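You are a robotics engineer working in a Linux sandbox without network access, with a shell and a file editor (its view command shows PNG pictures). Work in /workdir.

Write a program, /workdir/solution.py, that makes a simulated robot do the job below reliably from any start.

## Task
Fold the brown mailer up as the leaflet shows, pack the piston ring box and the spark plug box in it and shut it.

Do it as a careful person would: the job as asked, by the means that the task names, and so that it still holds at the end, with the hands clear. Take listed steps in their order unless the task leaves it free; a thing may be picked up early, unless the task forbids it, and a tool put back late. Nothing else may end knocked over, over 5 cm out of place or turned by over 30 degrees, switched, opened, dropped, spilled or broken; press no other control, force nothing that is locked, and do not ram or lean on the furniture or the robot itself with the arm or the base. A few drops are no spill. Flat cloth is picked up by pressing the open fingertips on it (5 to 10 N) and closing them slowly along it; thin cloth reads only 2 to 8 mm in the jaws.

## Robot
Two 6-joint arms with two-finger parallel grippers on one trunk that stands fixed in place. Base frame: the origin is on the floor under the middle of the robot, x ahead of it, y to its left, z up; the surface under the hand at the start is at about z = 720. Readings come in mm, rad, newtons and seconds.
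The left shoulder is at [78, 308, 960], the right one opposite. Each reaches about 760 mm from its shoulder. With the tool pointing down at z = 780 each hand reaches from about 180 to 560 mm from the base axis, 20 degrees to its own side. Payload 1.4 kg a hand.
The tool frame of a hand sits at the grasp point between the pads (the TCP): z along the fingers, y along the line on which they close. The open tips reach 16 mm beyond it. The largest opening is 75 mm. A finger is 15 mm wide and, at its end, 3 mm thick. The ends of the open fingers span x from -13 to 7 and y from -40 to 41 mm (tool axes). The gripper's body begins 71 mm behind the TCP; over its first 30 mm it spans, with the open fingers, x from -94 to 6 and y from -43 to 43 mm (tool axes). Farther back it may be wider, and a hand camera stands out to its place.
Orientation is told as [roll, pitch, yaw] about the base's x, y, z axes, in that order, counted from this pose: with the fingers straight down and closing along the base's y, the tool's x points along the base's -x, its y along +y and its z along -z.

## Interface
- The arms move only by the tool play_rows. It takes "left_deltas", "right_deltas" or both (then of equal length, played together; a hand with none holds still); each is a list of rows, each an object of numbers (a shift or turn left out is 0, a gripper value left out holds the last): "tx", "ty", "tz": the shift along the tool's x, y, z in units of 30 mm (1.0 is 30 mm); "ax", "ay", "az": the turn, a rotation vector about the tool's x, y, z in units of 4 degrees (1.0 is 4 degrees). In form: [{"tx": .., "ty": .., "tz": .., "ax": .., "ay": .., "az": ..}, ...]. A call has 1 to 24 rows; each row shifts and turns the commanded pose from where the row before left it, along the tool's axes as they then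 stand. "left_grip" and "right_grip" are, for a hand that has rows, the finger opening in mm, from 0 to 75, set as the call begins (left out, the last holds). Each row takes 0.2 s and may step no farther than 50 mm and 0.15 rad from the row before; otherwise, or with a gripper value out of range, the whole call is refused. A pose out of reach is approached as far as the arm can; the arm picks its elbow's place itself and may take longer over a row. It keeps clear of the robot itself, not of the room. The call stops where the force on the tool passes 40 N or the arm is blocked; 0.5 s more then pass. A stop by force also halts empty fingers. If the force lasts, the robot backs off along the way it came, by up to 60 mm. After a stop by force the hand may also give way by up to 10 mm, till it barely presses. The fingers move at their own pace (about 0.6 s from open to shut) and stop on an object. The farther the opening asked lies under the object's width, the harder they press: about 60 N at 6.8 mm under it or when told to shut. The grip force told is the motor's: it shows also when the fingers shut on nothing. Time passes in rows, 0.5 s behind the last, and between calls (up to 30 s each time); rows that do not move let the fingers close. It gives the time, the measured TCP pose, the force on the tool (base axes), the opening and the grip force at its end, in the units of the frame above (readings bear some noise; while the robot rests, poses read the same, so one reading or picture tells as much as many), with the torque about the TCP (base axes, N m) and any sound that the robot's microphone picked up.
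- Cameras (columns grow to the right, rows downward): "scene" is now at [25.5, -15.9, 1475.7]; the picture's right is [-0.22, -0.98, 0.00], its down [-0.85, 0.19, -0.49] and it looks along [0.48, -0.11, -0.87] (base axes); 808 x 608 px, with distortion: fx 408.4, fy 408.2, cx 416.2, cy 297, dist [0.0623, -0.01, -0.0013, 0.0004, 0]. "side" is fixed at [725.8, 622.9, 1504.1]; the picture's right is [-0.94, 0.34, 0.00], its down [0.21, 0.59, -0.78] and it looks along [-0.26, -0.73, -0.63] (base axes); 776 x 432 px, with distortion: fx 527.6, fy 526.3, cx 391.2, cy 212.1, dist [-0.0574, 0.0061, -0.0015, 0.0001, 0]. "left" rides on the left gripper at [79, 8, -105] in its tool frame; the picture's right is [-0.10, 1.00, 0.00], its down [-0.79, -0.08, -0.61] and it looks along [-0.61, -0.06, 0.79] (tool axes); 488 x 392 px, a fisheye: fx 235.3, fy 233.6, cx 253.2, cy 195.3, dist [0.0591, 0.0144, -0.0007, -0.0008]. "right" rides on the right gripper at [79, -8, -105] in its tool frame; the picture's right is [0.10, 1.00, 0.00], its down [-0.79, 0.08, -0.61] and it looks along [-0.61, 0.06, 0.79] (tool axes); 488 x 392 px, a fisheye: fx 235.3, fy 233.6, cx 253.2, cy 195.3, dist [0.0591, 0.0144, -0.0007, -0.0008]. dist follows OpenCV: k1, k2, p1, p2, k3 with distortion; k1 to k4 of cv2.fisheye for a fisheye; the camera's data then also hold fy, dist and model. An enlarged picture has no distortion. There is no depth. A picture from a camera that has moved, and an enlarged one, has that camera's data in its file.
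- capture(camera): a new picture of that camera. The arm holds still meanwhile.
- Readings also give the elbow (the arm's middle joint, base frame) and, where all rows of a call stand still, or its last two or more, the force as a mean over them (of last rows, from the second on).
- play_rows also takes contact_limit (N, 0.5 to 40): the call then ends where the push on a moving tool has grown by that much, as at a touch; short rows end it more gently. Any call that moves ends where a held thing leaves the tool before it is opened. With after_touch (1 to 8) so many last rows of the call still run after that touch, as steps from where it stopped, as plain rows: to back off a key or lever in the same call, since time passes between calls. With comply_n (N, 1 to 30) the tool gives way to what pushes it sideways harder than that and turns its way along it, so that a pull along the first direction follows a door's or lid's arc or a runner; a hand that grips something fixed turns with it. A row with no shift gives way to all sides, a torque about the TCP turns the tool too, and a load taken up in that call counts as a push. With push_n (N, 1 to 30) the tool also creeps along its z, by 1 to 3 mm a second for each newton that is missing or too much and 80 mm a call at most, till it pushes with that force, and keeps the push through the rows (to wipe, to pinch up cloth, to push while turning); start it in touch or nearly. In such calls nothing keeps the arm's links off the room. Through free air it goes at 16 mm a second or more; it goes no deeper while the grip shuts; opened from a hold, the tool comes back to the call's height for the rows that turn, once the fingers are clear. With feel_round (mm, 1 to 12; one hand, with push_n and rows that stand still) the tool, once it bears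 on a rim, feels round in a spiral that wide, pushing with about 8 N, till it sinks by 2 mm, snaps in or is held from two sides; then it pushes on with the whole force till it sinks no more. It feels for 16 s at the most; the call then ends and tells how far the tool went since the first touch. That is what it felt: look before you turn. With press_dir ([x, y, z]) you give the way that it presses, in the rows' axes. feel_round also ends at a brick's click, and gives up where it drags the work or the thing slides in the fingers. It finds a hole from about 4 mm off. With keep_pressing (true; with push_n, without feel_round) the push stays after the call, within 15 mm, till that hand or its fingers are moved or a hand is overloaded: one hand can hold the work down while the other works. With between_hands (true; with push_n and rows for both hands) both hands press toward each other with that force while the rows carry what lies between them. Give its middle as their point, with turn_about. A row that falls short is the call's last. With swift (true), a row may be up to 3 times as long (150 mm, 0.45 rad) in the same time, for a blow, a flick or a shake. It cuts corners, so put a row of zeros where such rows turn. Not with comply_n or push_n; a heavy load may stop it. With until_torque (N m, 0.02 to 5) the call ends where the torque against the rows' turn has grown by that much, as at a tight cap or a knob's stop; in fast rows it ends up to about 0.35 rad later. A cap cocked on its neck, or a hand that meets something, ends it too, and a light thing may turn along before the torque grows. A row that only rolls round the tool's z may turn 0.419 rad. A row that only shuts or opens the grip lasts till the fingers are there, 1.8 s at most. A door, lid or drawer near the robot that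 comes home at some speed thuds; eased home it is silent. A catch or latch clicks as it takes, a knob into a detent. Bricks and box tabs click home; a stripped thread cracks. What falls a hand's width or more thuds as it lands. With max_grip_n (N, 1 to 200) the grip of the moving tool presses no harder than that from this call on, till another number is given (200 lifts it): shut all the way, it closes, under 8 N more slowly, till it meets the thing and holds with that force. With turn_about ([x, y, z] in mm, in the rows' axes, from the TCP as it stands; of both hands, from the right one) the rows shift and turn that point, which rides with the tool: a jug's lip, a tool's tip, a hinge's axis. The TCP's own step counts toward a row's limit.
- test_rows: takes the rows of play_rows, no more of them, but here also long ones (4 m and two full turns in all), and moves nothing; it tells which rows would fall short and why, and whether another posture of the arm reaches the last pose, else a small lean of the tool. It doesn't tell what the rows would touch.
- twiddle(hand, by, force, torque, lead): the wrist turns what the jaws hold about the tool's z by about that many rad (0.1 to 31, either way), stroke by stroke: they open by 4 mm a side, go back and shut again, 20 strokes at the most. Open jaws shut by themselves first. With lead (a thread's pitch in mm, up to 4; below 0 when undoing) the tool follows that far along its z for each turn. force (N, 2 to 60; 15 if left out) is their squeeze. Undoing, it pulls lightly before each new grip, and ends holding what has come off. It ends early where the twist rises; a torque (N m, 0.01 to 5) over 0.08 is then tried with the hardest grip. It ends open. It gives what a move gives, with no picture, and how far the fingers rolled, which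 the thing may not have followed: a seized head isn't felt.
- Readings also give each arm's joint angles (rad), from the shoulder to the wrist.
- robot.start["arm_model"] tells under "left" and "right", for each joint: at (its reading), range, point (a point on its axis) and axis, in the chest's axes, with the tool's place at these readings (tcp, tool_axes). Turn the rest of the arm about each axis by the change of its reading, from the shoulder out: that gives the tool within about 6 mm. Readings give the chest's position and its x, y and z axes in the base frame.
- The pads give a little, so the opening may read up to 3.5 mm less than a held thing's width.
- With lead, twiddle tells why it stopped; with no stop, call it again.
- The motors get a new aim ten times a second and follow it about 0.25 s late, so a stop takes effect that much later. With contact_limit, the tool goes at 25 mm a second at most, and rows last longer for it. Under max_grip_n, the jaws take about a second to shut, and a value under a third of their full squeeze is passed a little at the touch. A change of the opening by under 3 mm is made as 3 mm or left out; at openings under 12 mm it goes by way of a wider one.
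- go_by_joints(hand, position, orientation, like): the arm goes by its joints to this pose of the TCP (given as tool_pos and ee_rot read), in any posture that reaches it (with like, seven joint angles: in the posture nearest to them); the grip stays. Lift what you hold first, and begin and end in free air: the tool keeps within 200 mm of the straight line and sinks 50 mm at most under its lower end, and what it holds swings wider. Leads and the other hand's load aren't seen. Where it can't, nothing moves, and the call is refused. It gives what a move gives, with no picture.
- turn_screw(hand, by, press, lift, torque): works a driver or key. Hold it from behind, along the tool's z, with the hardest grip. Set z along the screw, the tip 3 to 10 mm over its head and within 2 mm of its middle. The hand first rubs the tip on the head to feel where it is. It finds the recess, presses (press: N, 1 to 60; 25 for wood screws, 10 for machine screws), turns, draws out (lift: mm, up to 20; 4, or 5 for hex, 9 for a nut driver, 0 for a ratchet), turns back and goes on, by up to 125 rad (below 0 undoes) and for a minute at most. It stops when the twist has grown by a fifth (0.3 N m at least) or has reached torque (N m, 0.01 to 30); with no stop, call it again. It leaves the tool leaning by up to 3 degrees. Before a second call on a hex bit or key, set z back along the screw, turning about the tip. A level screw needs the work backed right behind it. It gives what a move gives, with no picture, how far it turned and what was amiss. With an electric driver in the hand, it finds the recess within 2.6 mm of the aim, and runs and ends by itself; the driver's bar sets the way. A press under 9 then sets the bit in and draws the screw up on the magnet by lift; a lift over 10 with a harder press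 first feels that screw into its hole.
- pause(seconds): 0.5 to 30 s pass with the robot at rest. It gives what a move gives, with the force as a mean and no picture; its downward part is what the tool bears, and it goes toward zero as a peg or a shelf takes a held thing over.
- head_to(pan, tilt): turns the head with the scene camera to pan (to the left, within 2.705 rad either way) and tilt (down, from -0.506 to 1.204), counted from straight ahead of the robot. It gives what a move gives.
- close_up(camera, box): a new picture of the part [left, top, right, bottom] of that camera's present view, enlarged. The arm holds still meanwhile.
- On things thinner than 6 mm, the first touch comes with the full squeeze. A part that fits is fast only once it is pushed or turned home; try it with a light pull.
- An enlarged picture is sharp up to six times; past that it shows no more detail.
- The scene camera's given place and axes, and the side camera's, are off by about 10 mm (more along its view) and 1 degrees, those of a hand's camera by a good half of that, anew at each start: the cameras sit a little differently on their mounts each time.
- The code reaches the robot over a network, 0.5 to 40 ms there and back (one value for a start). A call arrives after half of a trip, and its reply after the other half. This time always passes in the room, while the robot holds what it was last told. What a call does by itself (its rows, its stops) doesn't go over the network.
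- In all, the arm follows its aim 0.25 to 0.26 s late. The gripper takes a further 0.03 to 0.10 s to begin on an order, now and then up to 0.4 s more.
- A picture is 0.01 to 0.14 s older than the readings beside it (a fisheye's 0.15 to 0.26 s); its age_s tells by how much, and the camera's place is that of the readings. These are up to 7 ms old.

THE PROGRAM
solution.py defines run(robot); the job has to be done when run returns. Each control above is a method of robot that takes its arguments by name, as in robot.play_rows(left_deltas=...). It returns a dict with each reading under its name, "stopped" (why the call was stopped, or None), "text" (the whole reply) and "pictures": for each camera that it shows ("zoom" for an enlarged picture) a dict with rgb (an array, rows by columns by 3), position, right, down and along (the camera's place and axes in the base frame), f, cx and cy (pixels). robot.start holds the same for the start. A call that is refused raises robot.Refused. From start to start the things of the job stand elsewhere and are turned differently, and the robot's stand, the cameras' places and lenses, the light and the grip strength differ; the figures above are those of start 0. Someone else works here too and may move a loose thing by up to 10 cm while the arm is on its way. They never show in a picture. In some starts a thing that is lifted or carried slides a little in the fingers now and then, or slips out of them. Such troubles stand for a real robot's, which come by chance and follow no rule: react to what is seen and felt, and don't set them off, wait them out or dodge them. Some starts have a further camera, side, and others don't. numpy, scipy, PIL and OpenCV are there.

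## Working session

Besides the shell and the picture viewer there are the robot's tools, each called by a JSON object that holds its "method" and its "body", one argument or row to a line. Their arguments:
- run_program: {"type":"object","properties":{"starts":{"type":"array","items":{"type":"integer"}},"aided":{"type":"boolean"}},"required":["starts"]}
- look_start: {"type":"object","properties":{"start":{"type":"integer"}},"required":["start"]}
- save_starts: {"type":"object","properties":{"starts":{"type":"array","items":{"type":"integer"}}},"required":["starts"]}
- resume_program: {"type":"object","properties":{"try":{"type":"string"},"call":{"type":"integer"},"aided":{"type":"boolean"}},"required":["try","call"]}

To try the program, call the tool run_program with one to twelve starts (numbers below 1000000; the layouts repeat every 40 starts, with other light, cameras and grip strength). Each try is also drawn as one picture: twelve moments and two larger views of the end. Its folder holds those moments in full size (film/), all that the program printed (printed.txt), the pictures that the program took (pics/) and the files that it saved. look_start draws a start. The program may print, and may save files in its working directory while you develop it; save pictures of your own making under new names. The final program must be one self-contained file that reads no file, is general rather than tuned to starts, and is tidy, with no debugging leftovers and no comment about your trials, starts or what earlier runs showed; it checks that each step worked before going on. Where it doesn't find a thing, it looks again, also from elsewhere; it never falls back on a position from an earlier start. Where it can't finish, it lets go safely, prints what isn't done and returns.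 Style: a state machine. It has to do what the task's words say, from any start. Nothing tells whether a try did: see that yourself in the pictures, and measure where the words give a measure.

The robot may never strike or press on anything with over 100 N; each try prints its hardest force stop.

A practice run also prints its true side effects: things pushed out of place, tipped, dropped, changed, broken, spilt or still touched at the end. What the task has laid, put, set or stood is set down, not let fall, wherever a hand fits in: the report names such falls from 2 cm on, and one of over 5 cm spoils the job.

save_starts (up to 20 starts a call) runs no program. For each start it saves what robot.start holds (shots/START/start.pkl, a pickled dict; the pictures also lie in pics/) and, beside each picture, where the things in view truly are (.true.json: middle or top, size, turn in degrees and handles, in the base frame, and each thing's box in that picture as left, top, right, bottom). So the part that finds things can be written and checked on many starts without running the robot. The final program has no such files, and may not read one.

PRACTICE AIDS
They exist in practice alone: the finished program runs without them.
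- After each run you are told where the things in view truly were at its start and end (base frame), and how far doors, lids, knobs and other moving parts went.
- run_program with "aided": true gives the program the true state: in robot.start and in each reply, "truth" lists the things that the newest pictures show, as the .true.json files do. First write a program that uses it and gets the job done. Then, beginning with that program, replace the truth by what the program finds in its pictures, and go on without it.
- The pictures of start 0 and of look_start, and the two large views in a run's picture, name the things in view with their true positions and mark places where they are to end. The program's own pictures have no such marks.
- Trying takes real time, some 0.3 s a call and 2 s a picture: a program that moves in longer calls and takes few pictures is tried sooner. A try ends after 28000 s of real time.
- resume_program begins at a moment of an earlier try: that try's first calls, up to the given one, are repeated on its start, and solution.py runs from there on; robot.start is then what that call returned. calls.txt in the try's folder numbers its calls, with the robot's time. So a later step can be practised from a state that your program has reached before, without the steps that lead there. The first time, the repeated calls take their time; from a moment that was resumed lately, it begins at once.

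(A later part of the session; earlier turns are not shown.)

```bash
cd /workdir; sed -n 1,420p src/p5_job.py
```

```text
# ------------------------------------------------------------------ the job

STAGES = ("back_wall", "front_wall", "left_ears", "right_ears", "right_side", "left_side", "pack",
          "tuck_flap", "first_wing", "second_wing", "shut")
PATIENCE = 4            # setbacks that a stage may have
WORK_YAW = -90
HOVER = 42
TO_FRONT, TO_BACK = 270, 90
DRAG_POINTS = [(0, 0), (0, 158), (0, 232)] + [(side * x, y) for side in (LEFT, RIGHT) for x, y in
                                              ((180, 0), (115, 0), (102, -77), (102, 77), (97, 163))]
SETTING_TIME = 12
PACKING_TILT = 38
HELD_FRONT = 87.5
FOLD_DEPTH, FOLD_SLANT = 36, 15
FLAP_END, FORK_GAP, ROLL_GAP = 207.8, 40, 52


@dataclass
class Stroke:
    """How the left hand pushes a panel round; the right hand does it mirrored.

    A row gives the hinge's angle, the moment it takes (N mm), the point of the blank that is touched,
    and the hand's lean there. `give` is how far the hinge itself yields along Y, in mm for each newton;
    `gain` is by which share the push grows for each mm that the hand lags.
    """
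    rows: tuple
    face: int = 1
    give: float = 0.0
    gain: float = 0.0

    def spot(self, side, hinge, angles, effort=0.0, off=0.0):
        keys, *columns = np.transpose(self.rows)
        moment, x, y, toward, tilt, camera = (np.interp(angles[hinge], keys, column) for column in columns)
        point = vec(-side * x, y, 0)
        lever = np.linalg.norm(np.cross(point - PANELS[hinge].pivot, PANELS[hinge].axis))
        axes = lean(toward, tilt, camera) if side == LEFT else lean(180 - toward, tilt, 180 - camera)
        spot = against(angles, point[:2], axes, effort * moment / lever, off, self.face)
        return replace(spot, point=spot.point + self.give * spot.force * Y)


BACK_WALL = Stroke(((20, 120, -52, 222, 35, 55, 305), (60, 120, -52, 222, 25, 62, 295), (100, 150, -52, 222, 17, 64, 287),
                    (122, 150, -52, 170, 10, 52, 280), (131, 150, -45, 100, 0, 32, 272), (140, 375, -45, 98, 0, 22, 270)))
LID_BACK = Stroke(((62, 0, -20, 232, 65, 50, 245),), face=-1)
FRONT_WALL = Stroke(((40, 160, 20, -78, 52, 31, 199), (85, 160, 20, -94, 34, 43, 217), (120, 160, 20, -94, 31, 39, 234),
                     (152, 160, 20, -94, 48, 33, 238)))
FRONT_EAR = Stroke(((0, 36, -118, -78, 0, 32, 290), (75, 36, -118, -78, 25, 27, 270), (152, 36, -118, -78, 20, 20, 270)))
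BACK_EAR = Stroke(((-20, 36, -118, 78, 0, 62, 232), (20, 36, -118, 78, 9, 60, 242), (75, 36, -118, 78, 44, 55, 243),
                   (152, 36, -118, 78, 82, 36, 271)))
FLAT_EAR = Stroke(((0, 30, -118, -68, 200, 8, 270),), face=-1)
TUCK_FLAP = Stroke(((0, 400, -15, 254, 4, 60, 267), (25, 270, -15, 254, 5, 52, 268), (45, 170, -15, 253, 5, 45, 269),
                    (90, 120, -15, 249, 22, 32, 249), (122, 110, -15, 248, 40, 30, 244)), give=1.5, gain=0.04)
LID_WING = Stroke(((0, 60, -116, 163, 0, 51, 221), (50, 60, -116, 163, 21, 49, 227), (100, 60, -116, 163, 44, 55, 171),
                   (153, 60, -116, 163, 84, 62, 143)))
LAST_WING = Stroke(((0, 60, -116, 163, 10, 55, 215), (50, 60, -116, 163, 25, 49, 212), (100, 60, -116, 163, 40, 52, 167),
                    (153, 60, -116, 163, 58, 63, 137)), give=3)


def across_side(side, inward, backward):
    """Fingers that close across a side wall, their tips tilted toward the middle and toward the lid."""
    return about(X, backward) @ lean(outward(-side), inward, TO_FRONT)


def side_angles(side, outer, top, inner):
    return {sided(side, "outer wall"): outer, sided(side, "wall top"): top, sided(side, "inner wall"): inner}


def outward(side):
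    """The bearing of one side in the mailer's frame."""
    return 0 if side == RIGHT else 180


def shovel_spot(side, angle):
    """The shut fingers under a side flap, whose end lies on them."""
    tilt, backward, force = (np.interp(angle, (20, 45, 70, 92), values) for values in
                             ((43, 40, 30, 14), (21, 20, 20, 24), (0.3, 1, 1.2, 1.2)))
    axes = across_side(side, tilt, backward)
    place, panel = on_panel(sided(side, "inner wall"), side_angles(side, angle, 0, 0), side * FLAP_END, -24)
    return Spot(place, axes, force * panel[:, 2], pad(axes, 14, -side * X) - 22 * Z)


def roll_spot(side, top):
    """The inner finger of the open hand behind the inner wall, to push it over the ears."""
    axes = across_side(side, np.interp(top, (0, 45, 90), (14, 8, 0)), 24)
    spot = against(side_angles(side, 91, top, 0), (side * 189, -18), axes, np.interp(top, (0, 25), (1.2, 2.8)))
    return replace(spot, tip=pad(axes, ROLL_GAP, -side * X))


def hold_spot(side, x=48, z=31, slant=25):
    """The hand astride the front wall, which it keeps a little short of upright to let the inner wall pass."""
    return Spot(vec(side * x, -51.8, z), about(X, 90 - HELD_FRONT) @ lean(outward(-side), slant, outward(side)))


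def astride_spot(side, x, z, down=0.0):
    return Spot(vec(side * x, np.interp(z, (10, 34), (-13, -18)), z), across_side(side, 0, 24), -down * Z)


def lid_hold_spot(side, x=66, z=86, slant=64):
    """The hand astride a flat wing, its tips on the lid and the rest of it clear of the tuck flap."""
    return Spot(vec(side * x, 51.5, z), lean(outward(-side), slant, outward(side)))


def fold_spot(side, lid, tuck, gap, down=0.0, closing=0.0):
    """The open hand over the fold between lid and tuck flap, its front finger on the flap."""
    place, _ = on_panel("tuck flap", {"back wall": 90, "lid": lid, "tuck flap": tuck}, 0, 207 + FOLD_DEPTH, -CARD / 2)
    axes = about(X, max(0, lid + tuck / 2 - 90)) @ lean(outward(-side), FOLD_SLANT, outward(side))
    return Spot(place + 1.5 * Z, axes, down * axes[:, 2] - closing * about(X, lid)[:, 1], pad(axes, gap, -Y))


def lid_spot(side, lid, tilt, gap, closing):
    """The same hand with its back finger on the lid."""
    place, panel = on_panel("lid", {"back wall": 90, "lid": lid}, 0, 207 - FOLD_DEPTH, -CARD / 2)
    axes = about(X, tilt) @ lean(outward(-side), FOLD_SLANT, outward(side))
    return Spot(place + 1.5 * Z, axes, closing * panel[:, 2], pad(axes, gap, Y))


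def pad(axes, gap, toward):
    """The end of the pad of that finger which lies toward a direction."""
    return TIP + Y * np.sign(axes[:, 1] @ toward) * gap / 2


def between(first, last, share):
    return Mailer(first.centre + (last.centre - first.centre) * share,
                  first.yaw + wrapped(last.yaw - first.yaw) * share)


class Job(Watcher):
    """The state machine: each state is a method that gives the name of the next."""

    def __init__(self, robot):
        super().__init__(robot)
        self.parcels = [Parcel("piston ring box", vec(66, 55, 16), True, -19),
                        Parcel("spark plug box", vec(85, 24, 20), False, 34)]
        self.state, self.stage = "find", STAGES[0]
        self.target = self.pinning = None

    def run(self):
        setbacks = Counter()
        while self.state != "done":
            try:
                self.state = self.step()
            except (Setback, self.robot.Refused) as reason:
                print(f"Setback in {self.state}: {reason}")
                setbacks[self.stage] += 1
                if setbacks[self.stage] > PATIENCE:
                    return self.give_up()
                self.state = "recover"
        print("The mailer is folded, packed and shut.")

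    def step(self):
        if self.state in STAGES:
            self.stage = self.state
            if not self.in_place():
                raise Setback("the mailer has wandered off")
        return getattr(self, self.state)()

    def let_go(self):
        """Sets down what is carried and draws both hands out of the work, the one that holds the mailer last."""
        for arm in sorted(self.arms.values(), key=lambda arm: arm is self.arms.get(self.pinning)):
            arm.start_over()
            if arm.goal.point[2] < BENCH + 180:
                self.set_grip(arm, min(75, arm.gap + 20))
                way = Z if arm.goal.axes[2, 2] < -0.75 else -arm.goal.axes[:, 2]
                spots = [arm.goal.shifted(by * way) for by in (20, 40, 60, 75)]
                self.move(arm, [arm.goal, *takewhile(lambda spot: arm.margin(spot) > 0, spots)])
        self.pinning = None
        for parcel in self.parcels:
            parcel.held = False
        for arm in self.arms.values():
            self.rest(arm)
            self.go_by_joints(arm, rest_spot(arm.name))

    def recover(self):
        self.let_go()
        if self.target is None:
            return "find"
        self.look()
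        self.look_at_parcels()
        return "park"

    def give_up(self):
        print("Not done:", ", ".join(STAGES[STAGES.index(self.stage):]).replace("_", " "))
        try:
            self.let_go()
        except (Setback, self.robot.Refused) as reason:
            print(f"The hands are not clear: {reason}")

    # -------------------------------------------------------------- making room

    def find(self):
        self.survey()
        places = [Mailer(vec(x, y, BENCH), WORK_YAW) for x in range(400, 470, 5) for y in range(-130, 45, 5)]
        places = [place for place in places if self.depth(place.to_base(FLOOR_CORNERS)).min() > 5]
        if not places:
            raise Setback("there is no room on the bench")
        self.target = min(places, key=lambda place: np.hypot(3 * (place.centre[0] - 400), place.centre[1] - 10)
                          + 3 * max(0, self.depth(place.centre) - 168))
        return "park"

    def grasp_spot(self, parcel, camera, tilt):
        """The hand across a box, its tips tilted away from the camera's side."""
        point = parcel.centre + (4 + 6 * np.sin(np.radians(tilt)) - parcel.size[2] / 2) * Z - heading(camera) * tilt / 6
        return Spot(point, lean(camera + 180, tilt, camera))

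    def room_over(self, arm, spot):
        return min(self.room_at(arm, where, 75) for where in (spot, spot.shifted(HOVER * Z)))

    def can_stand(self, arm, spot, gap, parcel):
        """Whether a hand gets to a spot by a box without touching the other box or the mailer."""
        if self.room_at(arm, spot, gap) <= 0:
            return False
        balls = arm_balls(arm.name, arm.joints_for(spot), gap)
        return (all(other.gap_to(balls) > 0 for other in self.parcels if other.name != parcel.name)
                and min(self.mailer.gaps_to(balls).values()) > -2 * CARD)

    def grasps(self, parcel, tilts, quarters=(0, 2)):
        """The ways to take a box, as (arm, camera bearing, tilt), the best first; odd quarters take it by its ends."""
        found = []
        for arm, quarter, tilt in product(self.arms.values(), quarters, tilts):
            spot = self.grasp_spot(parcel, parcel.yaw + 90 * quarter, tilt)
            room = self.room_over(arm, spot)
            if room > 0 and parcel.size[1 - quarter % 2] < 70 and self.can_stand(arm, spot, 75, parcel):
                found.append((room - abs(tilt - 20) / 200 - quarter % 2 * 0.3, arm, parcel.yaw + 90 * quarter, tilt))
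        return [way[1:] for way in sorted(found, key=lambda way: -way[0])]

    def lies_free(self, parcel, spare):
        """Whether a box is well on the bench and clear of the other one and of the mailer."""
        ball = parcel.ball()
        return (30 + spare < self.depth(parcel.centre) < 360 - spare
                and all(other.gap_to(ball) > 2 * spare for other in self.parcels if other.name != parcel.name)
                and min(self.mailer.gaps_to(ball).values()) > spare)

    def out_of_the_way(self, parcel, spare):
        """Whether a box leaves room for the mailer on its way to its place, and for the hands there."""
        (x, y, _), ball = self.target.from_base(parcel.centre), parcel.ball()
        return (max(y - 170, abs(x) - 295) > ball[0, 3] + spare
                and all(min(between(self.mailer, self.target, share).gaps_to(ball).values()) > 4 + spare
                        for share in np.linspace(0, 1, 5)))

    def take_parcel(self, parcel, arm, camera, tilt):
        self.travel(arm, self.grasp_spot(parcel, camera, tilt).shifted(HOVER * Z), grip=75)
        yaw = parcel.yaw
        self.sight_parcel(arm, parcel)
        spot = self.grasp_spot(parcel, camera + wrapped(parcel.yaw - yaw, 90), tilt)
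        for height in (20, 0):
            self.move(arm, [spot.shifted(height * Z)])
            self.settle(arm, 2)
        self.set_grip(arm, 0, squeeze=14)
        self.tell(arm, "gripped")
        if abs(arm.gap - parcel.extent(spot.axes[:, 1])) > 8:
            raise Setback(f"the {parcel.name} is not in the fingers")
        parcel.held = True

    def carry(self, parcel, grasp, place):
        arm = grasp[0]
        self.take_parcel(parcel, *grasp)
        self.move(arm, [arm.goal.shifted(HOVER * Z)], pace=20)
        self.travel(arm, place.shifted(HOVER * Z))
        self.move(arm, [place.shifted(6 * Z)])
        self.move(arm, [replace(place, force=-2 * Z)], pace=4)
        self.set_grip(arm, 75)
        parcel.held, parcel.centre = False, parcel.lying_at(*place.tcp[:2]).centre
        self.move(arm, [place.shifted(HOVER * Z)])
        self.rest(arm)

    def shove_spot(self, parcel, shove, arm, tilt, camera):
        """The shut fingers, stretched out, just behind that face of a box from which it is shoved."""
        away, way = bearing(parcel.centre - arm_base(arm.name)), unit(shove)
        face = parcel.centre - way * parcel.extent(way) / 2 + (10 - parcel.size[2] / 2) * Z
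        spots = [Spot(face - behind * way, lean(away, tilt, away + 180 + camera)) for behind in range(8, 40, 2)]
        return next((spot for spot in spots if parcel.gap_to(arm_balls(arm.name, arm.joints_for(spot), 0)) > 3), spots[-1])

    def shove_nearer(self, parcel):
        """Slides a box that no hand can take toward a shoulder."""
        def distance(shove):
            return min(np.linalg.norm(parcel.centre + shove - arm_base(name)) for name in SIDES)

        shoves = [length * heading(parcel.yaw + 90 * quarter) for length in (80, 55, 30) for quarter in range(4)]
        shoves = [shove for shove in shoves if self.lies_free(replace(parcel, centre=parcel.centre + shove), 0)]
        attitudes = ((30, 0), (40, 0), (48, 0), (58, 55), (58, -55), (62, 82), (62, -82))
        for shove, attitude, arm in product(sorted(shoves, key=distance), attitudes, self.arms.values()):
            spot = self.shove_spot(parcel, shove, arm, *attitude)
            if all(self.can_stand(arm, spot.shifted(by), 0, parcel) for by in (0 * Z, HOVER * Z, 1.1 * shove)):
                self.travel(arm, spot.shifted(HOVER * Z), grip=0)
                self.sight_parcel(arm, parcel)
                spot = self.shove_spot(parcel, shove, arm, *attitude)
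                for height in (18, 0):
                    self.move(arm, [spot.shifted(height * Z)])
                    self.settle(arm, 2)
                self.move(arm, [spot.shifted(1.1 * shove), spot.shifted(shove), spot.shifted(shove + HOVER * Z)], pace=7)
                parcel.centre = parcel.centre + shove
                return self.rest(arm)
        raise Setback(f"the {parcel.name} is out of reach")

    def put_aside(self, parcel):
        """Takes a box out of the way to where it can be taken for packing, else to where the left hand gets at it."""
        places = [parcel.lying_at(x, y) for x in range(400, 720, 15) for y in range(-150, 420, 15)]
        places.sort(key=lambda place: np.linalg.norm(place.centre - arm_base("left")))
        grasps = self.grasps(parcel, (10, 20, 30, 38, 45, 51), range(4))
        final = [place for place in places if 45 < self.depth(place.centre) < 345 and self.out_of_the_way(place, 14)]
        for choice, takers in ((final, SIDES), (places, ["left"])):
            choice = list(islice((place for place in choice if self.lies_free(place, 16)), 60))
            for (arm, camera, tilt), place, swing in product(grasps, choice, (0, 35, -35, 70, -70)):
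                toward = bearing(arm_base(arm.name) - place.centre) + swing
                spot, there = self.grasp_spot(place, toward, tilt), replace(place, yaw=parcel.yaw + toward - camera)
                if self.room_over(arm, spot) > 0 and all(
                        any(taker.name in takers for taker, *_ in self.grasps(replace(there, yaw=there.yaw + off), [PACKING_TILT]))
                        for off in (-12, 12)):
                    return self.carry(parcel, (arm, camera, tilt), spot)
        self.shove_nearer(parcel)

    def park(self):
        for _ in range(8):
            in_the_way = [parcel for parcel in self.parcels if not parcel.packed
                          and not (self.out_of_the_way(parcel, 0) and self.grasps(parcel, [PACKING_TILT]))]
            if not in_the_way:
                return "drag"
            self.put_aside(min(in_the_way, key=lambda parcel: np.linalg.norm(parcel.centre - arm_base("left"))))
            self.look_at_parcels()
        raise Setback("the boxes are still in the way")

    def drag_spots(self, arm, point, swing, poses):
        """One fingertip on a point of the blank, for each of the blank's poses; the hand leans, to be soft."""
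        spots = []
        for pose in poses:
            place = pose.to_base(vec(*point, CARD))
            away = bearing(place - arm_base(arm.name))
            spots.append(standing(place, lean(away + swing, 42, away + 180)))
        return spots

    def drag_holds(self, poses):
        """For both arms the spots from which they can slide the blank through the poses."""
        frames = list(panel_frames(self.mailer.angles).values())
        points = [point for point in DRAG_POINTS if frames[panel_at(vec(*point))][0][2, 2] > 0.99
                  and min(self.depth(pose.to_base(vec(*point, 0))) for pose in poses) > 12]
        choices = []
        for arm in self.arms.values():
            holds = []
            for point, swing in product(points, (-90, -45, 0, 45, 90)):
                spots = self.drag_spots(arm, point, swing, poses)
                balls = [arm_balls(arm.name, arm.joints_for(spot), 0) for spot in spots]
                room = min(self.room_at(arm, spot, 0) for spot in spots)
                holds.append((min(room, (min(self.mailer.gaps_to(balls[0]).values()) + 5) / 10), point, swing, balls))
            choices.append(sorted(holds, key=lambda hold: -hold[0])[:20])

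        def merit(pair):
            left, right = pair
            apart = min(gap_between(*balls) for balls in zip(left[3], right[3]))
            spread = np.linalg.norm(np.subtract(left[1], right[1]))
            return min(left[0], right[0], (apart - 40) / 100, (spread - 150) / 500) + spread / 5000

        if not points:
            raise Setback("the mailer cannot be slid")
        return [hold[1:3] for hold in max(product(*choices), key=merit)]

    def slide(self, paths):
        """Fingertips that press on the blank carry it along their paths, and rise from it."""
        commands = {}
        for arm, spots in paths.items():
            pulls = [unit(new.point - old.point) * min(3.3, 1.1 * row + 1) for row, (old, new) in enumerate(zip(spots, spots[1:]))]
            commands[arm] = [arm.step_to(replace(spot, force=pull - 6 * Z)) for spot, pull in zip(spots, pulls + pulls[-1:])]
        self.play_together(commands)
        ends = {arm: arm.spot(arm.goal.tip).point * (1, 1, 0) + spots[-1].point * Z for arm, spots in paths.items()}
        self.play_together({arm: arm.follow([replace(arm.goal, point=end + up * Z, force=-down * Z)
                                             for up, down in ((0, 4), (8, 0), (30, 0))], 15) for arm, end in ends.items()})

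    def slide_flat(self, poses):
        holds = zip(self.arms.values(), self.drag_holds(poses[::5]))
        paths = {arm: self.drag_spots(arm, *hold, poses) for arm, hold in holds}
        for arm, spots in paths.items():
            self.travel(arm, spots[0].shifted(HOVER * Z), grip=0)
            self.sight(arm)
        for arm, spots in paths.items():
            self.touch_down(arm, spots[0], 6)
        self.slide(paths)

    def slide_by_wall(self, poses):
        side = max(self.arms, key=lambda side: min(
            self.room_at(self.arms[side], pose.placed(hold_spot(side)), 36) for pose in poses[::5]))
        self.hold(side, hold_spot(side))
        self.move(self.arms[side], [pose.placed(hold_spot(side)) for pose in poses])
        self.unpin()

    def in_place(self, within=32, turned=8):
        return (np.linalg.norm(self.target.centre - self.mailer.centre) < within
                and abs(wrapped(self.target.yaw - self.mailer.yaw)) < turned)

    def drag(self):
        for tries in range(5):
            flat = self.mailer.angles["front wall"] < 70
            if self.in_place(12 + 4 * tries, 3 + tries) or not flat and self.in_place():
                return self.stage
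            poses = [between(self.mailer, self.target, share) for share in np.linspace(0, 1, 21)]
            (self.slide_flat if flat else self.slide_by_wall)(poses)
            self.belief.expect(PLACE, (*self.target.centre[:2], self.target.yaw), (6, 6, 3))
            self.adopt()
            for arm in self.arms.values():
                self.rest(arm)
            self.search_mailer()
            self.look()
        raise Setback("the mailer does not get to its place")

    # -------------------------------------------------------------- strokes

    def pin(self, side, spot, gap, force=16):
        """Holds the mailer down with one hand."""
        arm = self.arms[side]
        self.unpin()
        self.make_way(self.other(arm))
        self.travel(arm, self.mailer.placed(spot.shifted(-25 * spot.axes[:, 2])), grip=gap)
        self.sight(arm)
        self.touch_down(arm, self.mailer.placed(spot), force)
        self.tell(arm, "pin")
        self.pinning = side

    def make_way(self, arm):
        side = SIDES[arm.name]
        spot = self.mailer.placed(Spot(vec(-side * 215, -20, 150), lean(0, 0, 270 - side * 20)))
        self.travel(arm, spot if self.room_at(arm, spot, arm.gap) > 0 else rest_spot(arm.name))

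    def unpin(self):
```

```bash
cd /workdir; sed -n 420,810p src/p5_job.py
```

```text
    def unpin(self):
        if self.pinning:
            arm, self.pinning = self.arms[self.pinning], None
            if arm.goal.point[2] < BENCH + 15:
                self.move(arm, [arm.goal.shifted(0 * Z), arm.goal.shifted(15 * Z)])
            else:
                self.move(arm, [arm.goal.shifted(0 * Z)])
                self.set_grip(arm, 24)
                self.move(arm, [arm.goal.shifted(48 * Z if arm.goal.point[2] < BENCH + HEIGHT else -80 * arm.goal.axes[:, 2])])

    def catch_edge(self, arm, spot, out, push):
        """Lands the outer finger beside an edge of the flat card and presses its pad on that edge."""
        landing = spot.shifted(4.5 * out)
        self.travel(arm, self.mailer.placed(landing.shifted(30 * Z)), grip=FORK_GAP)
        self.sight(arm)
        self.work(arm, [landing.shifted(7 * Z)])
        self.settle(arm)
        self.work(arm, [replace(landing, force=-4 * Z)], pace=2.5)
        self.work(arm, [replace(spot, force=-down * Z - push * out) for down in (4, 3, 2, 1)], pace=2)

    def lift_ear(self, side, ear, y, push):
        """Friction carries the ear's edge up with the pad that presses on it."""
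        axes, point, out, path = lean(outward(-side), 10, TO_FRONT), (side * (EAR_HINGE + EAR_LENGTH), y), side * X, []
        tip = pad(axes, FORK_GAP, out)
        self.catch_edge(self.arms[side], Spot(vec(*point, 0), axes, tip=tip), out, push)
        for angle in steps(0, 42, 6):
            place, panel = on_panel(ear, {**self.mailer.angles, ear: angle}, *point)
            path.append(Spot(place - Z, axes, panel @ (0.8 * min(1, angle / 15) * Z - push * out), tip))
        self.work(self.arms[side], path, pace=5)
        self.work(self.arms[side], [path[-1].shifted(0 * Z), path[-1].shifted(18 * out)])
        self.expect({ear: 17})
        self.look()

    def drive(self, arm, path, angles, effort, gain, **options):
        """Follows path(angle, effort) and pushes the harder the more the hand lags; gives the effort that it took."""
        for piece in np.array_split(angles, max(1, len(angles) // 2 * (gain > 0))):
            for _ in range(4):
                self.work(arm, [path(angle, effort) for angle in piece], pace=14, **options)
                lag, piece, options = gain * arm.miss() @ unit(arm.goal.force), piece[-1:], {}
                effort = np.clip(effort + lag, effort / 1.5, 2.2)
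                if lag < 0.22:
                    break
        return effort

    def push(self, side, hinge, stroke, aim, goal, effort):
        """Pushes a panel on to `aim`, from where its hinge springs back to about `goal`."""
        def spot(angle, effort=0.0, off=0.0):
            return stroke.spot(side, hinge, {**self.mailer.angles, hinge: angle}, effort, off)

        arm, now = self.arms[side], self.mailer.angles[hinge]
        first = spot(now, off=10)
        self.travel(arm, self.mailer.placed(first.shifted(-35 * first.axes[:, 2])), grip=0)
        self.sight(arm)
        self.work(arm, [first])
        self.settle(arm, 2.5)
        effort = self.drive(arm, lambda angle, effort: spot(angle, effort * min(1, abs(angle - now) / 40)),
                            steps(now, aim, 6), effort, stroke.gain)
        self.tell(arm, "pushed")
        self.peek("pushed")
        if aim > goal + 20:
            self.call("pause", seconds=SETTING_TIME)
        last = spot(goal, off=10)
        self.work(arm, [spot(angle, 0.4 * effort * (angle == aim)) for angle in steps(aim, goal, 8)]
                  + [last, last.shifted(-35 * last.axes[:, 2])], pace=16)
        self.expect({hinge: (2 * goal + now) / 3}, 8 + abs(goal - now) / 4)
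        self.look()

    def crease(self, side, hinge, stroke, enough):
        """Folds a panel far over, so that it stays about square."""
        for effort in (1, 1.2):
            if self.mailer.angles[hinge] < enough:
                self.push(side, hinge, stroke, stroke.rows[-1][0], 88, effort)
        if self.mailer.angles[hinge] < enough - 12:
            raise Setback(f"the {hinge} springs back")

    # -------------------------------------------------------------- folding

    def ear_hold(self, wall, side, wall_angle, ear_angle, swivel):
        """The hand astride an ear, its fingers turned by `swivel` toward the wall's foot."""
        end = 1 if wall == "back wall" else -1
        ear = sided(side, wall.replace("wall", "ear"))
        place, axes = on_panel(ear, {wall: wall_angle, ear: ear_angle}, side * (EAR_HINGE + 26), end * 79)
        swivelled = axes @ about(Z, end * side * swivel)
        return Spot(place, np.c_[-swivelled[:, 1], side * swivelled[:, 2], -side * swivelled[:, 0]])

    def raise_wall(self, wall, side):
        """An ear, lifted a little, is the handle by which a flat wall is bent up."""
        def hold(angle):
            return self.ear_hold(wall, side, angle, 33, np.interp(angle, [10, 45, 88], [0, 21, 38]))

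        arm, end = self.arms[side], 1 if wall == "back wall" else -1
        ear = sided(side, wall.replace("wall", "ear"))
        self.pin(-side, standing(vec(0, 5 * end, CARD), lean(90 - 60 * side, 28, outward(-side))), 0, 20)
        for push in (3.6, 4.4, 3.0):
            if self.mailer.angles[ear] < 10:
                self.lift_ear(side, ear, end * 75, push)
        if self.mailer.angles[ear] < 10:
            raise Setback(f"the {ear} does not come up")
        gap, axes = 30, self.ear_hold(wall, side, 0, 30, 0).axes
        under = [Spot(vec(side * x, end * 79, z), axes, tip=pad(axes, gap, -Z)) for x, z in ((150, 22), (136, 4.5), (112, 4.5))]
        self.travel(arm, self.mailer.placed(under[0]), grip=gap)
        self.sight(arm)
        self.work(arm, under[1:2])
        self.settle(arm)
        self.work(arm, under[2:] + [hold(0)], pace=6)
        self.set_grip(arm, 3.5)
        self.work(arm, [hold(angle) for angle in steps(0, 90, 6)], pace=8)
        self.call("pause", seconds=5)
        self.work(arm, [hold(angle) for angle in steps(90, 46, 8)], pace=8)
        self.set_grip(arm, 20)
        self.work(arm, [hold(46).shifted(-45 * hold(46).axes[:, 2])])
        self.expect({wall: 36, ear: 20})
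        self.look()
        if self.mailer.angles[wall] < 25:
            raise Setback(f"the {wall} has not come up")

    def pin_flap(self, side):
        if self.pinning != side or self.arms[side].gap < 60:
            x = next((x for x in (190, 170, 135) if self.depth(self.mailer.to_base(side * x * X)) > 12), 115)
            self.pin(side, standing(vec(side * x, 0, CARD), lean(outward(-side), 28, outward(side))), 66, 18)

    def back_wall(self):
        if self.mailer.angles["back wall"] < 30:
            self.raise_wall("back wall", LEFT if self.mailer.centre[1] > -70 else RIGHT)
        self.pin_flap(RIGHT)
        self.expect({sided(side, "back ear"): -5 for side in (LEFT, RIGHT)})
        self.crease(LEFT, "back wall", BACK_WALL, 85)
        self.push(LEFT, "back wall", LID_BACK, 62, 70, 0)
        return "front_wall"

    def front_wall(self):
        if self.mailer.angles["front wall"] < 30:
            self.raise_wall("front wall", LEFT)
        self.pin_flap(RIGHT)
        if self.mailer.angles["front wall"] < 77 and self.mailer.angles["left front ear"] > 8:
            self.push(LEFT, "left front ear", FLAT_EAR, -6, 0, 1)
        self.crease(LEFT, "front wall", FRONT_WALL, 77)
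        return "left_ears"

    def ears(self, side):
        self.pin_flap(-side)
        self.crease(side, sided(side, "front ear"), FRONT_EAR, 78)
        self.crease(side, sided(side, "back ear"), BACK_EAR, 78)

    def left_ears(self):
        self.ears(LEFT)
        return "right_ears"

    def right_ears(self):
        self.ears(RIGHT)
        return "right_side"

    def square_up(self, side):
        """Short of upright, the back wall's ears stand too high for the side walls to close over them."""
        for aim in (90, 92, 94):
            if self.mailer.angles["back wall"] < 87:
                self.push(side, "back wall", BACK_WALL, aim, 88, 0)

    def pinch(self, side, spot, down):
        """Shuts a hand on the card at a spot, and presses the mailer on the bench with it."""
        arm = self.arms[side]
        self.sight(arm)
        self.work(arm, [spot])
        self.settle(arm, 1.5)
        if np.linalg.norm(arm.miss()) > 8:
            raise Setback(f"the {arm.name} hand is held up")
        self.set_grip(arm, 0, squeeze=40)
        if arm.gap < 1:
            raise Setback(f"the {arm.name} hand has shut on nothing")
        self.move(arm, [replace(arm.spot(), force=-down * Z)])
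        self.tell(arm, "hold")
        self.pinning = side

    def hold(self, side, spot):
        """One hand takes the mailer by its front wall, however that leans, and sets the wall upright."""
        arm, foot = self.arms[side], vec(0, -HALF_DEPTH, CARD / 2)
        self.unpin()
        self.make_way(self.other(arm))
        slant = about(X, HELD_FRONT - self.mailer.angles["front wall"])
        leaning = spot.turned(foot, slant)
        self.travel(arm, self.mailer.placed(leaning.shifted(55 * slant[:, 2])), grip=36)
        self.pinch(side, leaning, 12)
        self.move(arm, [arm.goal.turned(self.mailer.to_base(foot), self.mailer.axes @ slant.T @ self.mailer.axes.T)], pace=5)
        self.expect({"front wall": HELD_FRONT}, 4)
        self.look()

    def tip_up(self, level, angles):
        """The holding hand turns the mailer about the edge of its own side."""
        edge, axis = self.mailer.to_base(self.pinning * HALF_WIDTH * X), self.mailer.axes @ Y * self.pinning
        self.move(self.arms[self.pinning], [level.shifted(0 * Z).turned(edge, about(axis, angle)) for angle in angles])

    def raise_side(self, side):
        arm, holder = self.arms[side], self.arms[-side]
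        under = shovel_spot(side, 20).shifted(0 * Z)
        self.travel(arm, self.mailer.placed(under.shifted(34 * side * X + 20 * Z)), grip=0)
        self.sight(arm)
        self.work(arm, [under.shifted(34 * side * X)])
        level = holder.goal
        self.tip_up(level, (0, 3, 6, 9, 12))
        self.work(arm, [under])
        self.tip_up(level, (8, 4, 0))
        self.move(holder, [level])
        self.expect(side_angles(side, 13, 7, 6), 5)
        self.look()
        self.work(arm, [shovel_spot(side, angle) for angle in steps(20, 92, 6)], pace=12)
        self.tell(arm, "raised")
        self.call("pause", seconds=SETTING_TIME)

    def roll_side(self, side):
        """The open hand rolls the inner wall over the ears and goes down astride of it."""
        arm = self.arms[side]
        self.work(arm, [roll_spot(side, angle) for angle in steps(0, 90, 8)], grip=ROLL_GAP)
        self.settle(arm, 2)
        self.work(arm, [astride_spot(side, 65, 52, 3), astride_spot(side, 63, 34, 3)], pace=6)
        self.tell(arm, "astride")
        self.set_grip(arm, 42)
        self.work(arm, [astride_spot(side, 70, 32)])
        self.set_grip(arm, 31)
        self.work(arm, [astride_spot(side, 73, 30), astride_spot(side, 76, 12)], pace=6)
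        self.settle(arm, 2)
        self.peek("low")

    def seat_tab(self, side):
        """A squeeze slides the tab over the floor to its slot; a light grip then draws it down till it clicks."""
        arm, clicks = self.arms[side], self.clicks
        for grip, down in ((3, 10), (7, 16), (12, 20), (3, 14), (18, 22)):
            self.set_grip(arm, 0, squeeze=58)
            self.work(arm, [astride_spot(side, 81, 13)], pace=5)
            self.set_grip(arm, 0, squeeze=grip)
            self.work(arm, [astride_spot(side, 81, 11, down)], pace=4)
            self.tell(arm, "pressed")
            self.work(arm, [astride_spot(side, 81, 10)])
            if self.clicks > clicks:
                break
            self.set_grip(arm, 24)
            self.work(arm, [astride_spot(side, 77, 13)])
            self.settle(arm, 2)
        else:
            raise Setback("the tab does not click")
        self.set_grip(arm, 28)
        self.work(arm, [astride_spot(side, 82, 34), astride_spot(side, 82, 80)])
        self.expect(side_angles(side, 90, 81, 98), 1)

    def fold_side(self, side):
        self.hold(-side, hold_spot(-side))
        self.square_up(side)
        self.raise_side(side)
        self.roll_side(side)
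        self.seat_tab(side)
        self.unpin()
        for arm in self.arms.values():
            self.make_way(arm)
        self.look()

    def right_side(self):
        self.fold_side(RIGHT)
        return "left_side"

    def left_side(self):
        self.fold_side(LEFT)
        return "pack"

    # -------------------------------------------------------------- packing

    def put_in(self, parcel, arm):
        """Carries a held box in over a side wall, sees how it sits in the fingers, and sets it down."""
        side, half = SIDES[arm.name], parcel.size[2] / 2
        spot = self.grasp_spot(replace(parcel, centre=vec(parcel.berth, 2, CARD + half)), TO_FRONT, PACKING_TILT)
        above = spot.shifted(vec(0, -10, 76))
        self.move(arm, [arm.goal.shifted(90 * Z)], pace=20)
        self.travel(arm, self.mailer.placed(above.shifted(vec(-side * 215 - parcel.berth, 0, 15))))
        self.work(arm, [above], pace=25)
        self.settle(arm, 2.5)
        parcel.centre, parcel.yaw = self.mailer.to_base(vec(parcel.berth, -8, 76 + CARD + half)) - arm.miss(), self.mailer.yaw + 90
        before, view = arm.spot().point, self.sight(arm, parcel.balls())
        parcel.centre = parcel.centre + arm.spot().point - before
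        view.balls = self.hiding(arm)
        found, score = fit_parcel(view, view.camera(self.belief.state), parcel, 16)
        slid = (found.centre - parcel.centre) @ self.mailer.axes[:, 1] * (score > GOOD_PARCEL)
        self.note("in hand", round(score, 2), (found.centre - parcel.centre) @ self.mailer.axes, found.yaw - parcel.yaw)
        spot = spot.shifted(-slid * Y)
        self.work(arm, [spot.shifted(66 * Z)])
        self.settle(arm, 1.5)
        self.work(arm, [spot.shifted(6 * Z)], pace=8)
        self.tell(arm, "inside")
        self.work(arm, [spot.shifted(vec(0, 2, 4))])
        self.settle(arm, 1.5)
        self.work(arm, [replace(spot.shifted(2 * Y), force=-2 * Z)], pace=3)
        self.tell(arm, "down")
        self.set_grip(arm, parcel.size[1] + 11)
        parcel.held, parcel.packed = False, True
        parcel.centre = self.mailer.to_base(vec(parcel.berth, 4, CARD + half))
        self.work(arm, [spot.shifted(vec(0, -1, 30)), above])
        view = self.sight(arm, parcel.balls())
        view.balls = self.hiding(arm)
        found, score = fit_parcel(view, view.camera(self.belief.state), parcel, 16)
        self.note("packed", round(score, 2), self.mailer.from_base(found.centre), wrapped(found.yaw - self.mailer.yaw - 90, 180))
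        self.peek("packed")

    def pack(self):
        for parcel in self.parcels:
            if not parcel.packed:
                for arm in self.arms.values():
                    self.rest(arm)
                self.look()
                self.look_at_parcels()
                grasps = self.grasps(parcel, [PACKING_TILT])
                if not grasps:
                    raise Setback(f"the {parcel.name} cannot be taken where it lies")
                self.take_parcel(parcel, *grasps[0])
                self.put_in(parcel, grasps[0][0])
        for arm in self.arms.values():
            self.make_way(arm)
        self.look()
        return "tuck_flap"

    # -------------------------------------------------------------- shutting

    def hold_lid(self, side):
        self.make_way(self.arms[-side])
        self.travel(self.arms[side], self.mailer.placed(lid_hold_spot(side, 138, 135, 50)), grip=40)
        self.pinch(side, lid_hold_spot(side), 14)

    def tuck_flap(self):
        self.hold_lid(RIGHT)
        self.crease(LEFT, "tuck flap", TUCK_FLAP, 66)
        return "first_wing"

    def first_wing(self):
        if not self.pinning:
            self.hold_lid(RIGHT)
        self.crease(LEFT, "left lid wing", LID_WING, 86)
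        return "second_wing"

    def second_wing(self):
        self.hold(LEFT, hold_spot(LEFT, 38, 44, 50))
        self.crease(RIGHT, "right lid wing", LAST_WING, 78)
        self.unpin()
        for arm in self.arms.values():
            self.make_way(arm)
        self.look()
        return "shut"

    def tuck_in(self, side):
        """The open hand takes the fold between lid and tuck flap, and swings it on till the flap is behind the front wall."""
        arm, lid, tuck = self.arms[side], self.mailer.angles["lid"], self.mailer.angles["tuck flap"]
        first = fold_spot(side, lid, tuck, 54)
        self.travel(arm, self.mailer.placed(first.shifted(25 * Z)), grip=54)
        self.sight(arm)
        self.work(arm, [first.shifted(6 * Z)])
        self.settle(arm, 1.5)
        self.work(arm, [fold_spot(side, lid, angle, 54, 3 * min(1, (angle - tuck) / 15)) for angle in steps(tuck, 105, 6)], pace=6)
        for least, tuck, gap, closing in ((10, 117, 43, 0.7), (25, 127, 33, 2)):
            self.work(arm, [fold_spot(side, max(lid, least), tuck, gap, 2.5, closing)], pace=6, grip=gap, squeeze=12)
        self.peek("vee")
        effort = self.drive(arm, lambda angle, effort: fold_spot(side, angle, 127, 33, 1.5, 2.5 * effort),
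                            steps(max(lid, 25), 72, 5), 1, 0.07)
        self.peek("72")
        for tilt, gap in ((29, 40), (15, 49), (0, 60)):
            effort = self.drive(arm, lambda angle, effort: lid_spot(side, angle, tilt, gap, 3.5 * effort), [70], effort, 0.07, grip=gap)
        self.work(arm, [lid_spot(side, angle, 0, 60, 4 * effort) for angle in steps(70, 90, 5)], pace=5)

    def shut(self):
        lid, tuck = self.mailer.angles["lid"], self.mailer.angles["tuck flap"]
        spots = [lambda side: fold_spot(side, lid, tuck, 54).shifted(25 * Z), lambda side: fold_spot(side, 72, 127, 33)]
        side = max(self.arms, key=lambda side: min(self.arms[side].margin(self.mailer.placed(spot(side))) for spot in spots))
        arm = self.arms[side]
        if lid < 74:
            self.tuck_in(side)
        else:
            self.travel(arm, self.mailer.placed(lid_spot(side, lid, 0, 60, 0).shifted(25 * Z)), grip=60)
            self.sight(arm)
            self.work(arm, [lid_spot(side, angle, 0, 60, 4) for angle in steps(lid, 90, 5)], pace=5)
        self.work(arm, [lid_spot(side, 90, 0, 60, 14)])
        self.call("pause", seconds=SETTING_TIME)
        self.work(arm, [lid_spot(side, 90, 0, 60, 0), lid_spot(side, 90, 0, 60, 0).shifted(50 * Z)], pace=8)
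        self.expect({"lid": 85, "tuck flap": 90})
        for arm in self.arms.values():
            self.rest(arm)
        self.look()
        if self.mailer.angles["lid"] < 86:
            raise Setback("the lid does not stay shut")
        return "done"


def run(robot):
    Job(robot).run()
```

```bash
cd /workdir; cat src/p1_arm.py
```

```text
"""Folds the brown mailer, packs the two small boxes in it and shuts it.

Lengths are in mm and forces in N. The mailer's own frame has its origin under the middle of its
floor, X to its right, Y toward its lid and Z up; hinge angles are in degrees, 0 when flat.
"""
import time
from collections import Counter
from dataclasses import dataclass, field, replace
from itertools import islice, product, takewhile

import cv2
import numpy as np
from scipy.spatial.transform import Rotation

# ------------------------------------------------------------------ geometry

X, Y, Z = np.eye(3)
BENCH = 720.0


def vec(*values):
    return np.array(values, float)


def unit(vector):
    return vector / (np.linalg.norm(vector, axis=-1, keepdims=True) + 1e-12)


def turn(vector):
    """The rotation matrix of a rotation vector."""
    return cv2.Rodrigues(np.asarray(vector, float))[0]


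def turn_vector(axes):
    return Rotation.from_matrix(axes).as_rotvec()


def about(axis, degrees):
    return turn(axis * np.radians(degrees))


def heading(degrees):
    return vec(np.cos(np.radians(degrees)), np.sin(np.radians(degrees)), 0)


def bearing(vector):
    return np.degrees(np.arctan2(vector[1], vector[0]))


def wrapped(degrees, period=360):
    return (degrees + period / 2) % period - period / 2


def steps(first, last, step):
    return np.linspace(first, last, int(np.ceil(abs(last - first) / step)) + 1)


def lean(toward, tilt, camera):
    """Tool axes: fingers down, the camera on the bearing `camera`, then the tips tilted to `toward`."""
    return about(heading(toward - 90), tilt) @ about(Z, camera) @ np.diag([1.0, -1, -1])


# ------------------------------------------------------------------ arms

SIDES = {"left": 1, "right": -1}
LOW = vec(-2.583, -1.536, 0.26, -1.536, 0.035, -2.059)
HIGH = vec(3.019, 2.059, 3.054, 1.536, 3.107, 2.059)
UPPER_ARM, FOREARM, FOREARM_KINK = 264.0, np.hypot(245, 60), np.arctan2(60, 245)
FLANGE_TO_TCP = vec(166.3, 0, -44)
FLANGE_TO_TOOL = np.array([[0, 0, 1.0], [0, 1, 0], [-1, 0, 0]])
POINTING_DOWN = np.diag([-1.0, 1, -1])
GAINS = vec(80, 80, 80, 10, 10, 10)                          # N m / rad
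FLEX = np.radians([0.11, 0.06, 0.11, 0.4, 0.5, 0.5])         # rad / N m, behind the encoders
SAG = np.radians([0, 0.11, 0.33, 0.55, 0.5, 0.5])            # the same under the arm's own weight
BACKLASH = np.radians([0.2, 0.22, 0.23, 0.22, 0.12, 0.6])
PLAY = BACKLASH + np.radians([0.2, 0.6, 0.35, 0.35, 0.3, 0.25])   # backlash and friction together
TIP = vec(0, 0, 15.5)


def arm_base(name):
    return vec(60, 300 * SIDES[name], 960)


def links(name, q):
    """The TCP, the tool's axes, and a point and the axis of each joint."""
    mirror = -SIDES[name]
    base = arm_base(name)
    swivel = turn(Z * mirror * q[0])
    shoulder = base + swivel @ vec(20, 0, 0)
    elbow = shoulder + swivel @ turn(Y * q[1]) @ vec(0, 0, UPPER_ARM)
    fore = swivel @ turn(Y * (q[1] + q[2] - np.pi / 2))
    knuckle = elbow + fore @ vec(245, 0, 60)
    pitched = fore @ turn(Y * q[3])
    wrist = knuckle + pitched @ vec(74, 0, 0)
    yawed = pitched @ turn(Z * -mirror * (q[4] - np.pi / 2))
    flange = yawed @ turn(X * mirror * q[5])
    across = swivel[:, 1]
    return (wrist + flange @ FLANGE_TO_TCP, flange @ FLANGE_TO_TOOL,
            np.array([base, shoulder, elbow, knuckle, wrist, wrist]),
            np.array([Z * mirror, across, across, across, -mirror * pitched[:, 2], mirror * yawed[:, 0]]))


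def solve(name, tcp, axes):
    """The joint angles for a tool pose, and how far inside the arm's limits they are (rad)."""
    mirror = -SIDES[name]
    flange = axes @ FLANGE_TO_TOOL.T
    wrist = tcp - flange @ FLANGE_TO_TCP - arm_base(name)
    azimuth = np.arctan2(wrist[1], wrist[0])
    swivel = turn(Z * azimuth)
    along = swivel.T @ flange[:, 0]
    sideways, pitch = np.arcsin(np.clip(along[1], -1, 1)), np.arctan2(-along[2], along[0])
    pitched = swivel @ turn(Y * pitch)
    knuckle = swivel.T @ (wrist - 74 * pitched[:, 0]) - vec(20, 0, 0)
    span = np.hypot(knuckle[0], knuckle[2])
    bend = np.arccos(np.clip((span ** 2 - UPPER_ARM ** 2 - FOREARM ** 2) / (2 * UPPER_ARM * FOREARM), -1, 1))
    shoulder = (np.arctan2(knuckle[0], knuckle[2])
                - np.arctan2(FOREARM * np.sin(bend), UPPER_ARM + FOREARM * np.cos(bend)))
    elbow = bend + FOREARM_KINK
    roll = (pitched @ turn(Z * sideways)).T @ flange
    q = vec(mirror * azimuth, shoulder, elbow, pitch - (shoulder + elbow - np.pi / 2),
            np.pi / 2 - mirror * sideways, mirror * np.arctan2(roll[2, 1], roll[1, 1]))
    return q, min((q - LOW).min(), (HIGH - q).min(), (UPPER_ARM + FOREARM - 4 - span) / 150)


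def tool_pose(reply, name):
    axes = Rotation.from_euler("xyz", reply[name + "_ee_rot"]).as_matrix() @ POINTING_DOWN
    return np.array(reply[name + "_tool_pos"], float), axes


@dataclass
class Spot:
    """Where the point `tip` of a tool is to be, how the tool is turned, and the force it exerts there."""
    point: np.ndarray
    axes: np.ndarray
    force: np.ndarray = field(default_factory=lambda: np.zeros(3))
    tip: np.ndarray = field(default_factory=lambda: TIP)

    @property
    def tcp(self):
        return self.point - self.axes @ self.tip

    def shifted(self, by):
        return replace(self, point=self.point + by, force=np.zeros(3))

    def turned(self, pivot, rotation):
        return replace(self, point=pivot + rotation @ (self.point - pivot), axes=rotation @ self.axes)


class Setback(Exception):
    """A step did not go as planned; it can be tried again."""


class Arm:
    """Turns true poses of the fingers into commands for soft joints with friction and wrong zeros."""

    def __init__(self, name, reply):
        self.name = name
        self.offset = np.zeros(6)
        self.read(reply)
        self.start_over()

    def read(self, reply):
        self.reading = tool_pose(reply, self.name)
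        self.motors = solve(self.name, *self.reading)[0]
        self.gap = reply[self.name + "_finger_gap"]

    def start_over(self):
        """Goes on from where the arm stands, as after a stop."""
        self.sent = self.reading
        self.lead, self.slack, self.load = np.zeros((3, 6))
        self.wanted = self.joints()
        self.goal = self.spot()

    def bending(self, q, load):
        """What the true joint angles have beyond the motors' readings."""
        tcp, axes, points, directions = links(self.name, q)
        middles = np.vstack([(points[1:4] + points[2:5]) / 2, points[4], tcp + axes @ vec(-38, 0, -110)])
        weights = 9.81e-3 * vec(1.3, 1.0, 0.45, 0.4, 0.75)
        levers = np.cross(directions[:, None], middles[None] - points[:, None])[..., 2]
        gravity = -(np.triu(levers, -1) * weights).sum(1)
        return self.offset + SAG * gravity - FLEX * load - self.slack

    def joints(self):
        return self.motors + self.bending(self.motors, self.load)

    def spot(self, tip=TIP):
        tcp, axes = links(self.name, self.joints())[:2]
        return Spot(tcp + axes @ tip, axes, tip=tip)

    def joints_for(self, spot):
        return solve(self.name, spot.tcp, spot.axes)[0]

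    def margin(self, spot):
        """How far inside their limits the motors are at a spot."""
        q, margin = solve(self.name, spot.tcp, spot.axes)
        q = q - self.offset
        return min(margin, (q - LOW).min(), (HIGH - q).min())

    def command(self):
        q = self.wanted - self.bending(self.wanted, self.load) + self.lead - self.slack + self.load / GAINS
        return links(self.name, np.clip(q, LOW + 0.02, HIGH - 0.02))[:2]

    def step_to(self, spot):
        q, margin = solve(self.name, spot.tcp, spot.axes)
        if margin < -0.1 or spot.point[2] < BENCH - 12:
            raise Setback(f"the {self.name} hand cannot reach {spot.point.round()}")
        points, directions = links(self.name, q)[2:]
        self.lead = np.clip(self.lead + 8 * (q - self.wanted), -PLAY, PLAY)
        self.slack = self.lead * BACKLASH / PLAY
        self.load = np.cross(directions, (spot.point - points) / 1000) @ spot.force
        self.wanted, self.goal = q, spot
        return self.command()

    def follow(self, spots, pace):
        """Commands for straight lines through the spots, `pace` mm a row."""
        commands = []
        for spot in spots:
            old = self.goal
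            start = old.tcp + old.axes @ spot.tip
            twist = turn_vector(old.axes.T @ spot.axes)
            rows = int(np.ceil(max(1, np.linalg.norm(spot.point - start) / pace, np.linalg.norm(twist) / 0.12,
                                   np.linalg.norm(spot.force - old.force) / (1 + pace / 5))))
            for share in np.arange(1, rows + 1) / rows:
                commands.append(self.step_to(Spot(
                    start + (spot.point - start) * share, old.axes @ turn(twist * share),
                    old.force + (spot.force - old.force) * share, spot.tip)))
        return commands

    def swing(self, path):
        """Commands for a path of joint angles through free air."""
        poses = [links(self.name, q)[:2] for q in path]
        return [self.step_to(Spot(tcp + axes @ TIP, axes)) for tcp, axes in poses]

    def miss(self):
        return self.goal.point - self.spot(self.goal.tip).point

    def nudge(self):
        """A command that makes up for what the joints still lack of the last spot."""
        lack = self.wanted - self.joints()
        way = np.sign(lack)
        lead = way * np.maximum(0.8 * PLAY, way * (self.lead + lack - self.slack) + BACKLASH)
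        self.lead = np.where(abs(lack) > np.radians(0.12), np.clip(lead, -4 * PLAY, 4 * PLAY), self.lead)
        return [self.command()]

    def rows(self, commands):
        """The rows of play_rows for the commands; one that is too long is cut up."""
        rows = []
        for tcp, axes in commands:
            (start, old), twist = self.sent, turn_vector(self.sent[1].T @ axes)
            pieces = int(max(np.linalg.norm(tcp - start) / 48, np.linalg.norm(twist) / 0.145)) + 1
            for piece in range(pieces):
                shift = (old @ turn(twist * piece / pieces)).T @ (tcp - start) / pieces
                values = [*shift / 30, *np.degrees(twist / pieces) / 4]
                rows.append(dict(zip(("tx", "ty", "tz", "ax", "ay", "az"), map(float, values))))
            self.sent = tcp, axes
        return rows


def arm_balls(name, q, gap):
    """Balls (x, y, z, radius) that fill the hand and the forearm, the fingers' first."""
    tcp, axes, points, directions = links(name, q)
    hand = [(x, side * (gap / 2 + max(0, (10 - z) * 0.16)), z, radius) for side in (1, -1) for x, z, radius in
            ((0, 10, 5), (-3, -2, 8), (-14, -14, 9), (-2, -18, 8), (-8, -36, 14), (-32, -36, 14),
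             (-8, -58, 16), (-40, -58, 16), (-76, -60, 16))]
    hand += [(x, y, -82, 19) for x in (-10, -44, -78) for y in (-28, 0, 28)]
    hand += [(-44, 0, z, 31) for z in (-110, -135, -160, -185)]
    hand += [(x, SIDES[name] * x / 10, -120, 8) for x in (5, 25, 45, 62)] + [(80, 8 * SIDES[name], -118, 18)]
    hand = np.array(hand, float)
    hand[:, :3] = hand[:, :3] @ axes.T + tcp
    forearm = [(*(points[3] + (points[2] - points[3]) * share + 15 * Z), 42) for share in np.linspace(0.15, 1, 7)]
    motor = directions[4] * SIDES[name]
    wrist = [(*(points[4] + 72 * motor), 31), (*(points[4] + 68 * motor + 0.28 * (points[3] - points[4])), 31),
             (*(points[4] + 10 * motor), 32), (*(0.8 * points[3] + 0.2 * points[4] + 7 * motor), 46)]
    return np.vstack([hand, wrist, forearm])


def finger_ridges():
    """Points along the four edges of the shut fingers."""
    heights = np.arange(15.5, -54, -1.5)
    back = np.interp(-heights, [-15.5, 30, 53], [-6, -45, -92])
    half = np.interp(-heights, [-15.5, 12, 53], [2.3, 7, 24])
    return np.vstack([np.c_[x, side * half, heights] for x in (back, np.full_like(back, 6)) for side in (1, -1)])


FINGER_RIDGES = finger_ridges()


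def standing(point, axes):
    """A hand whose fingertips stand on a level surface at a point."""
    return Spot(point, axes, tip=TIP - np.clip(8 * axes[2], -1, 1) * (6, 2.3, 0))


def gap_to_trunk(balls):
    outside = np.maximum(abs(balls[:, :3] - vec(20, 0, 840)) - vec(108, 400, 22), 0)
    return (np.linalg.norm(outside, axis=1) - balls[:, 3]).min() - 40


def gap_between(balls, others):
    distances = np.linalg.norm(balls[:, None, :3] - others[None, :, :3], axis=2)
    return (distances - balls[:, None, 3] - others[None, :, 3]).min()
```

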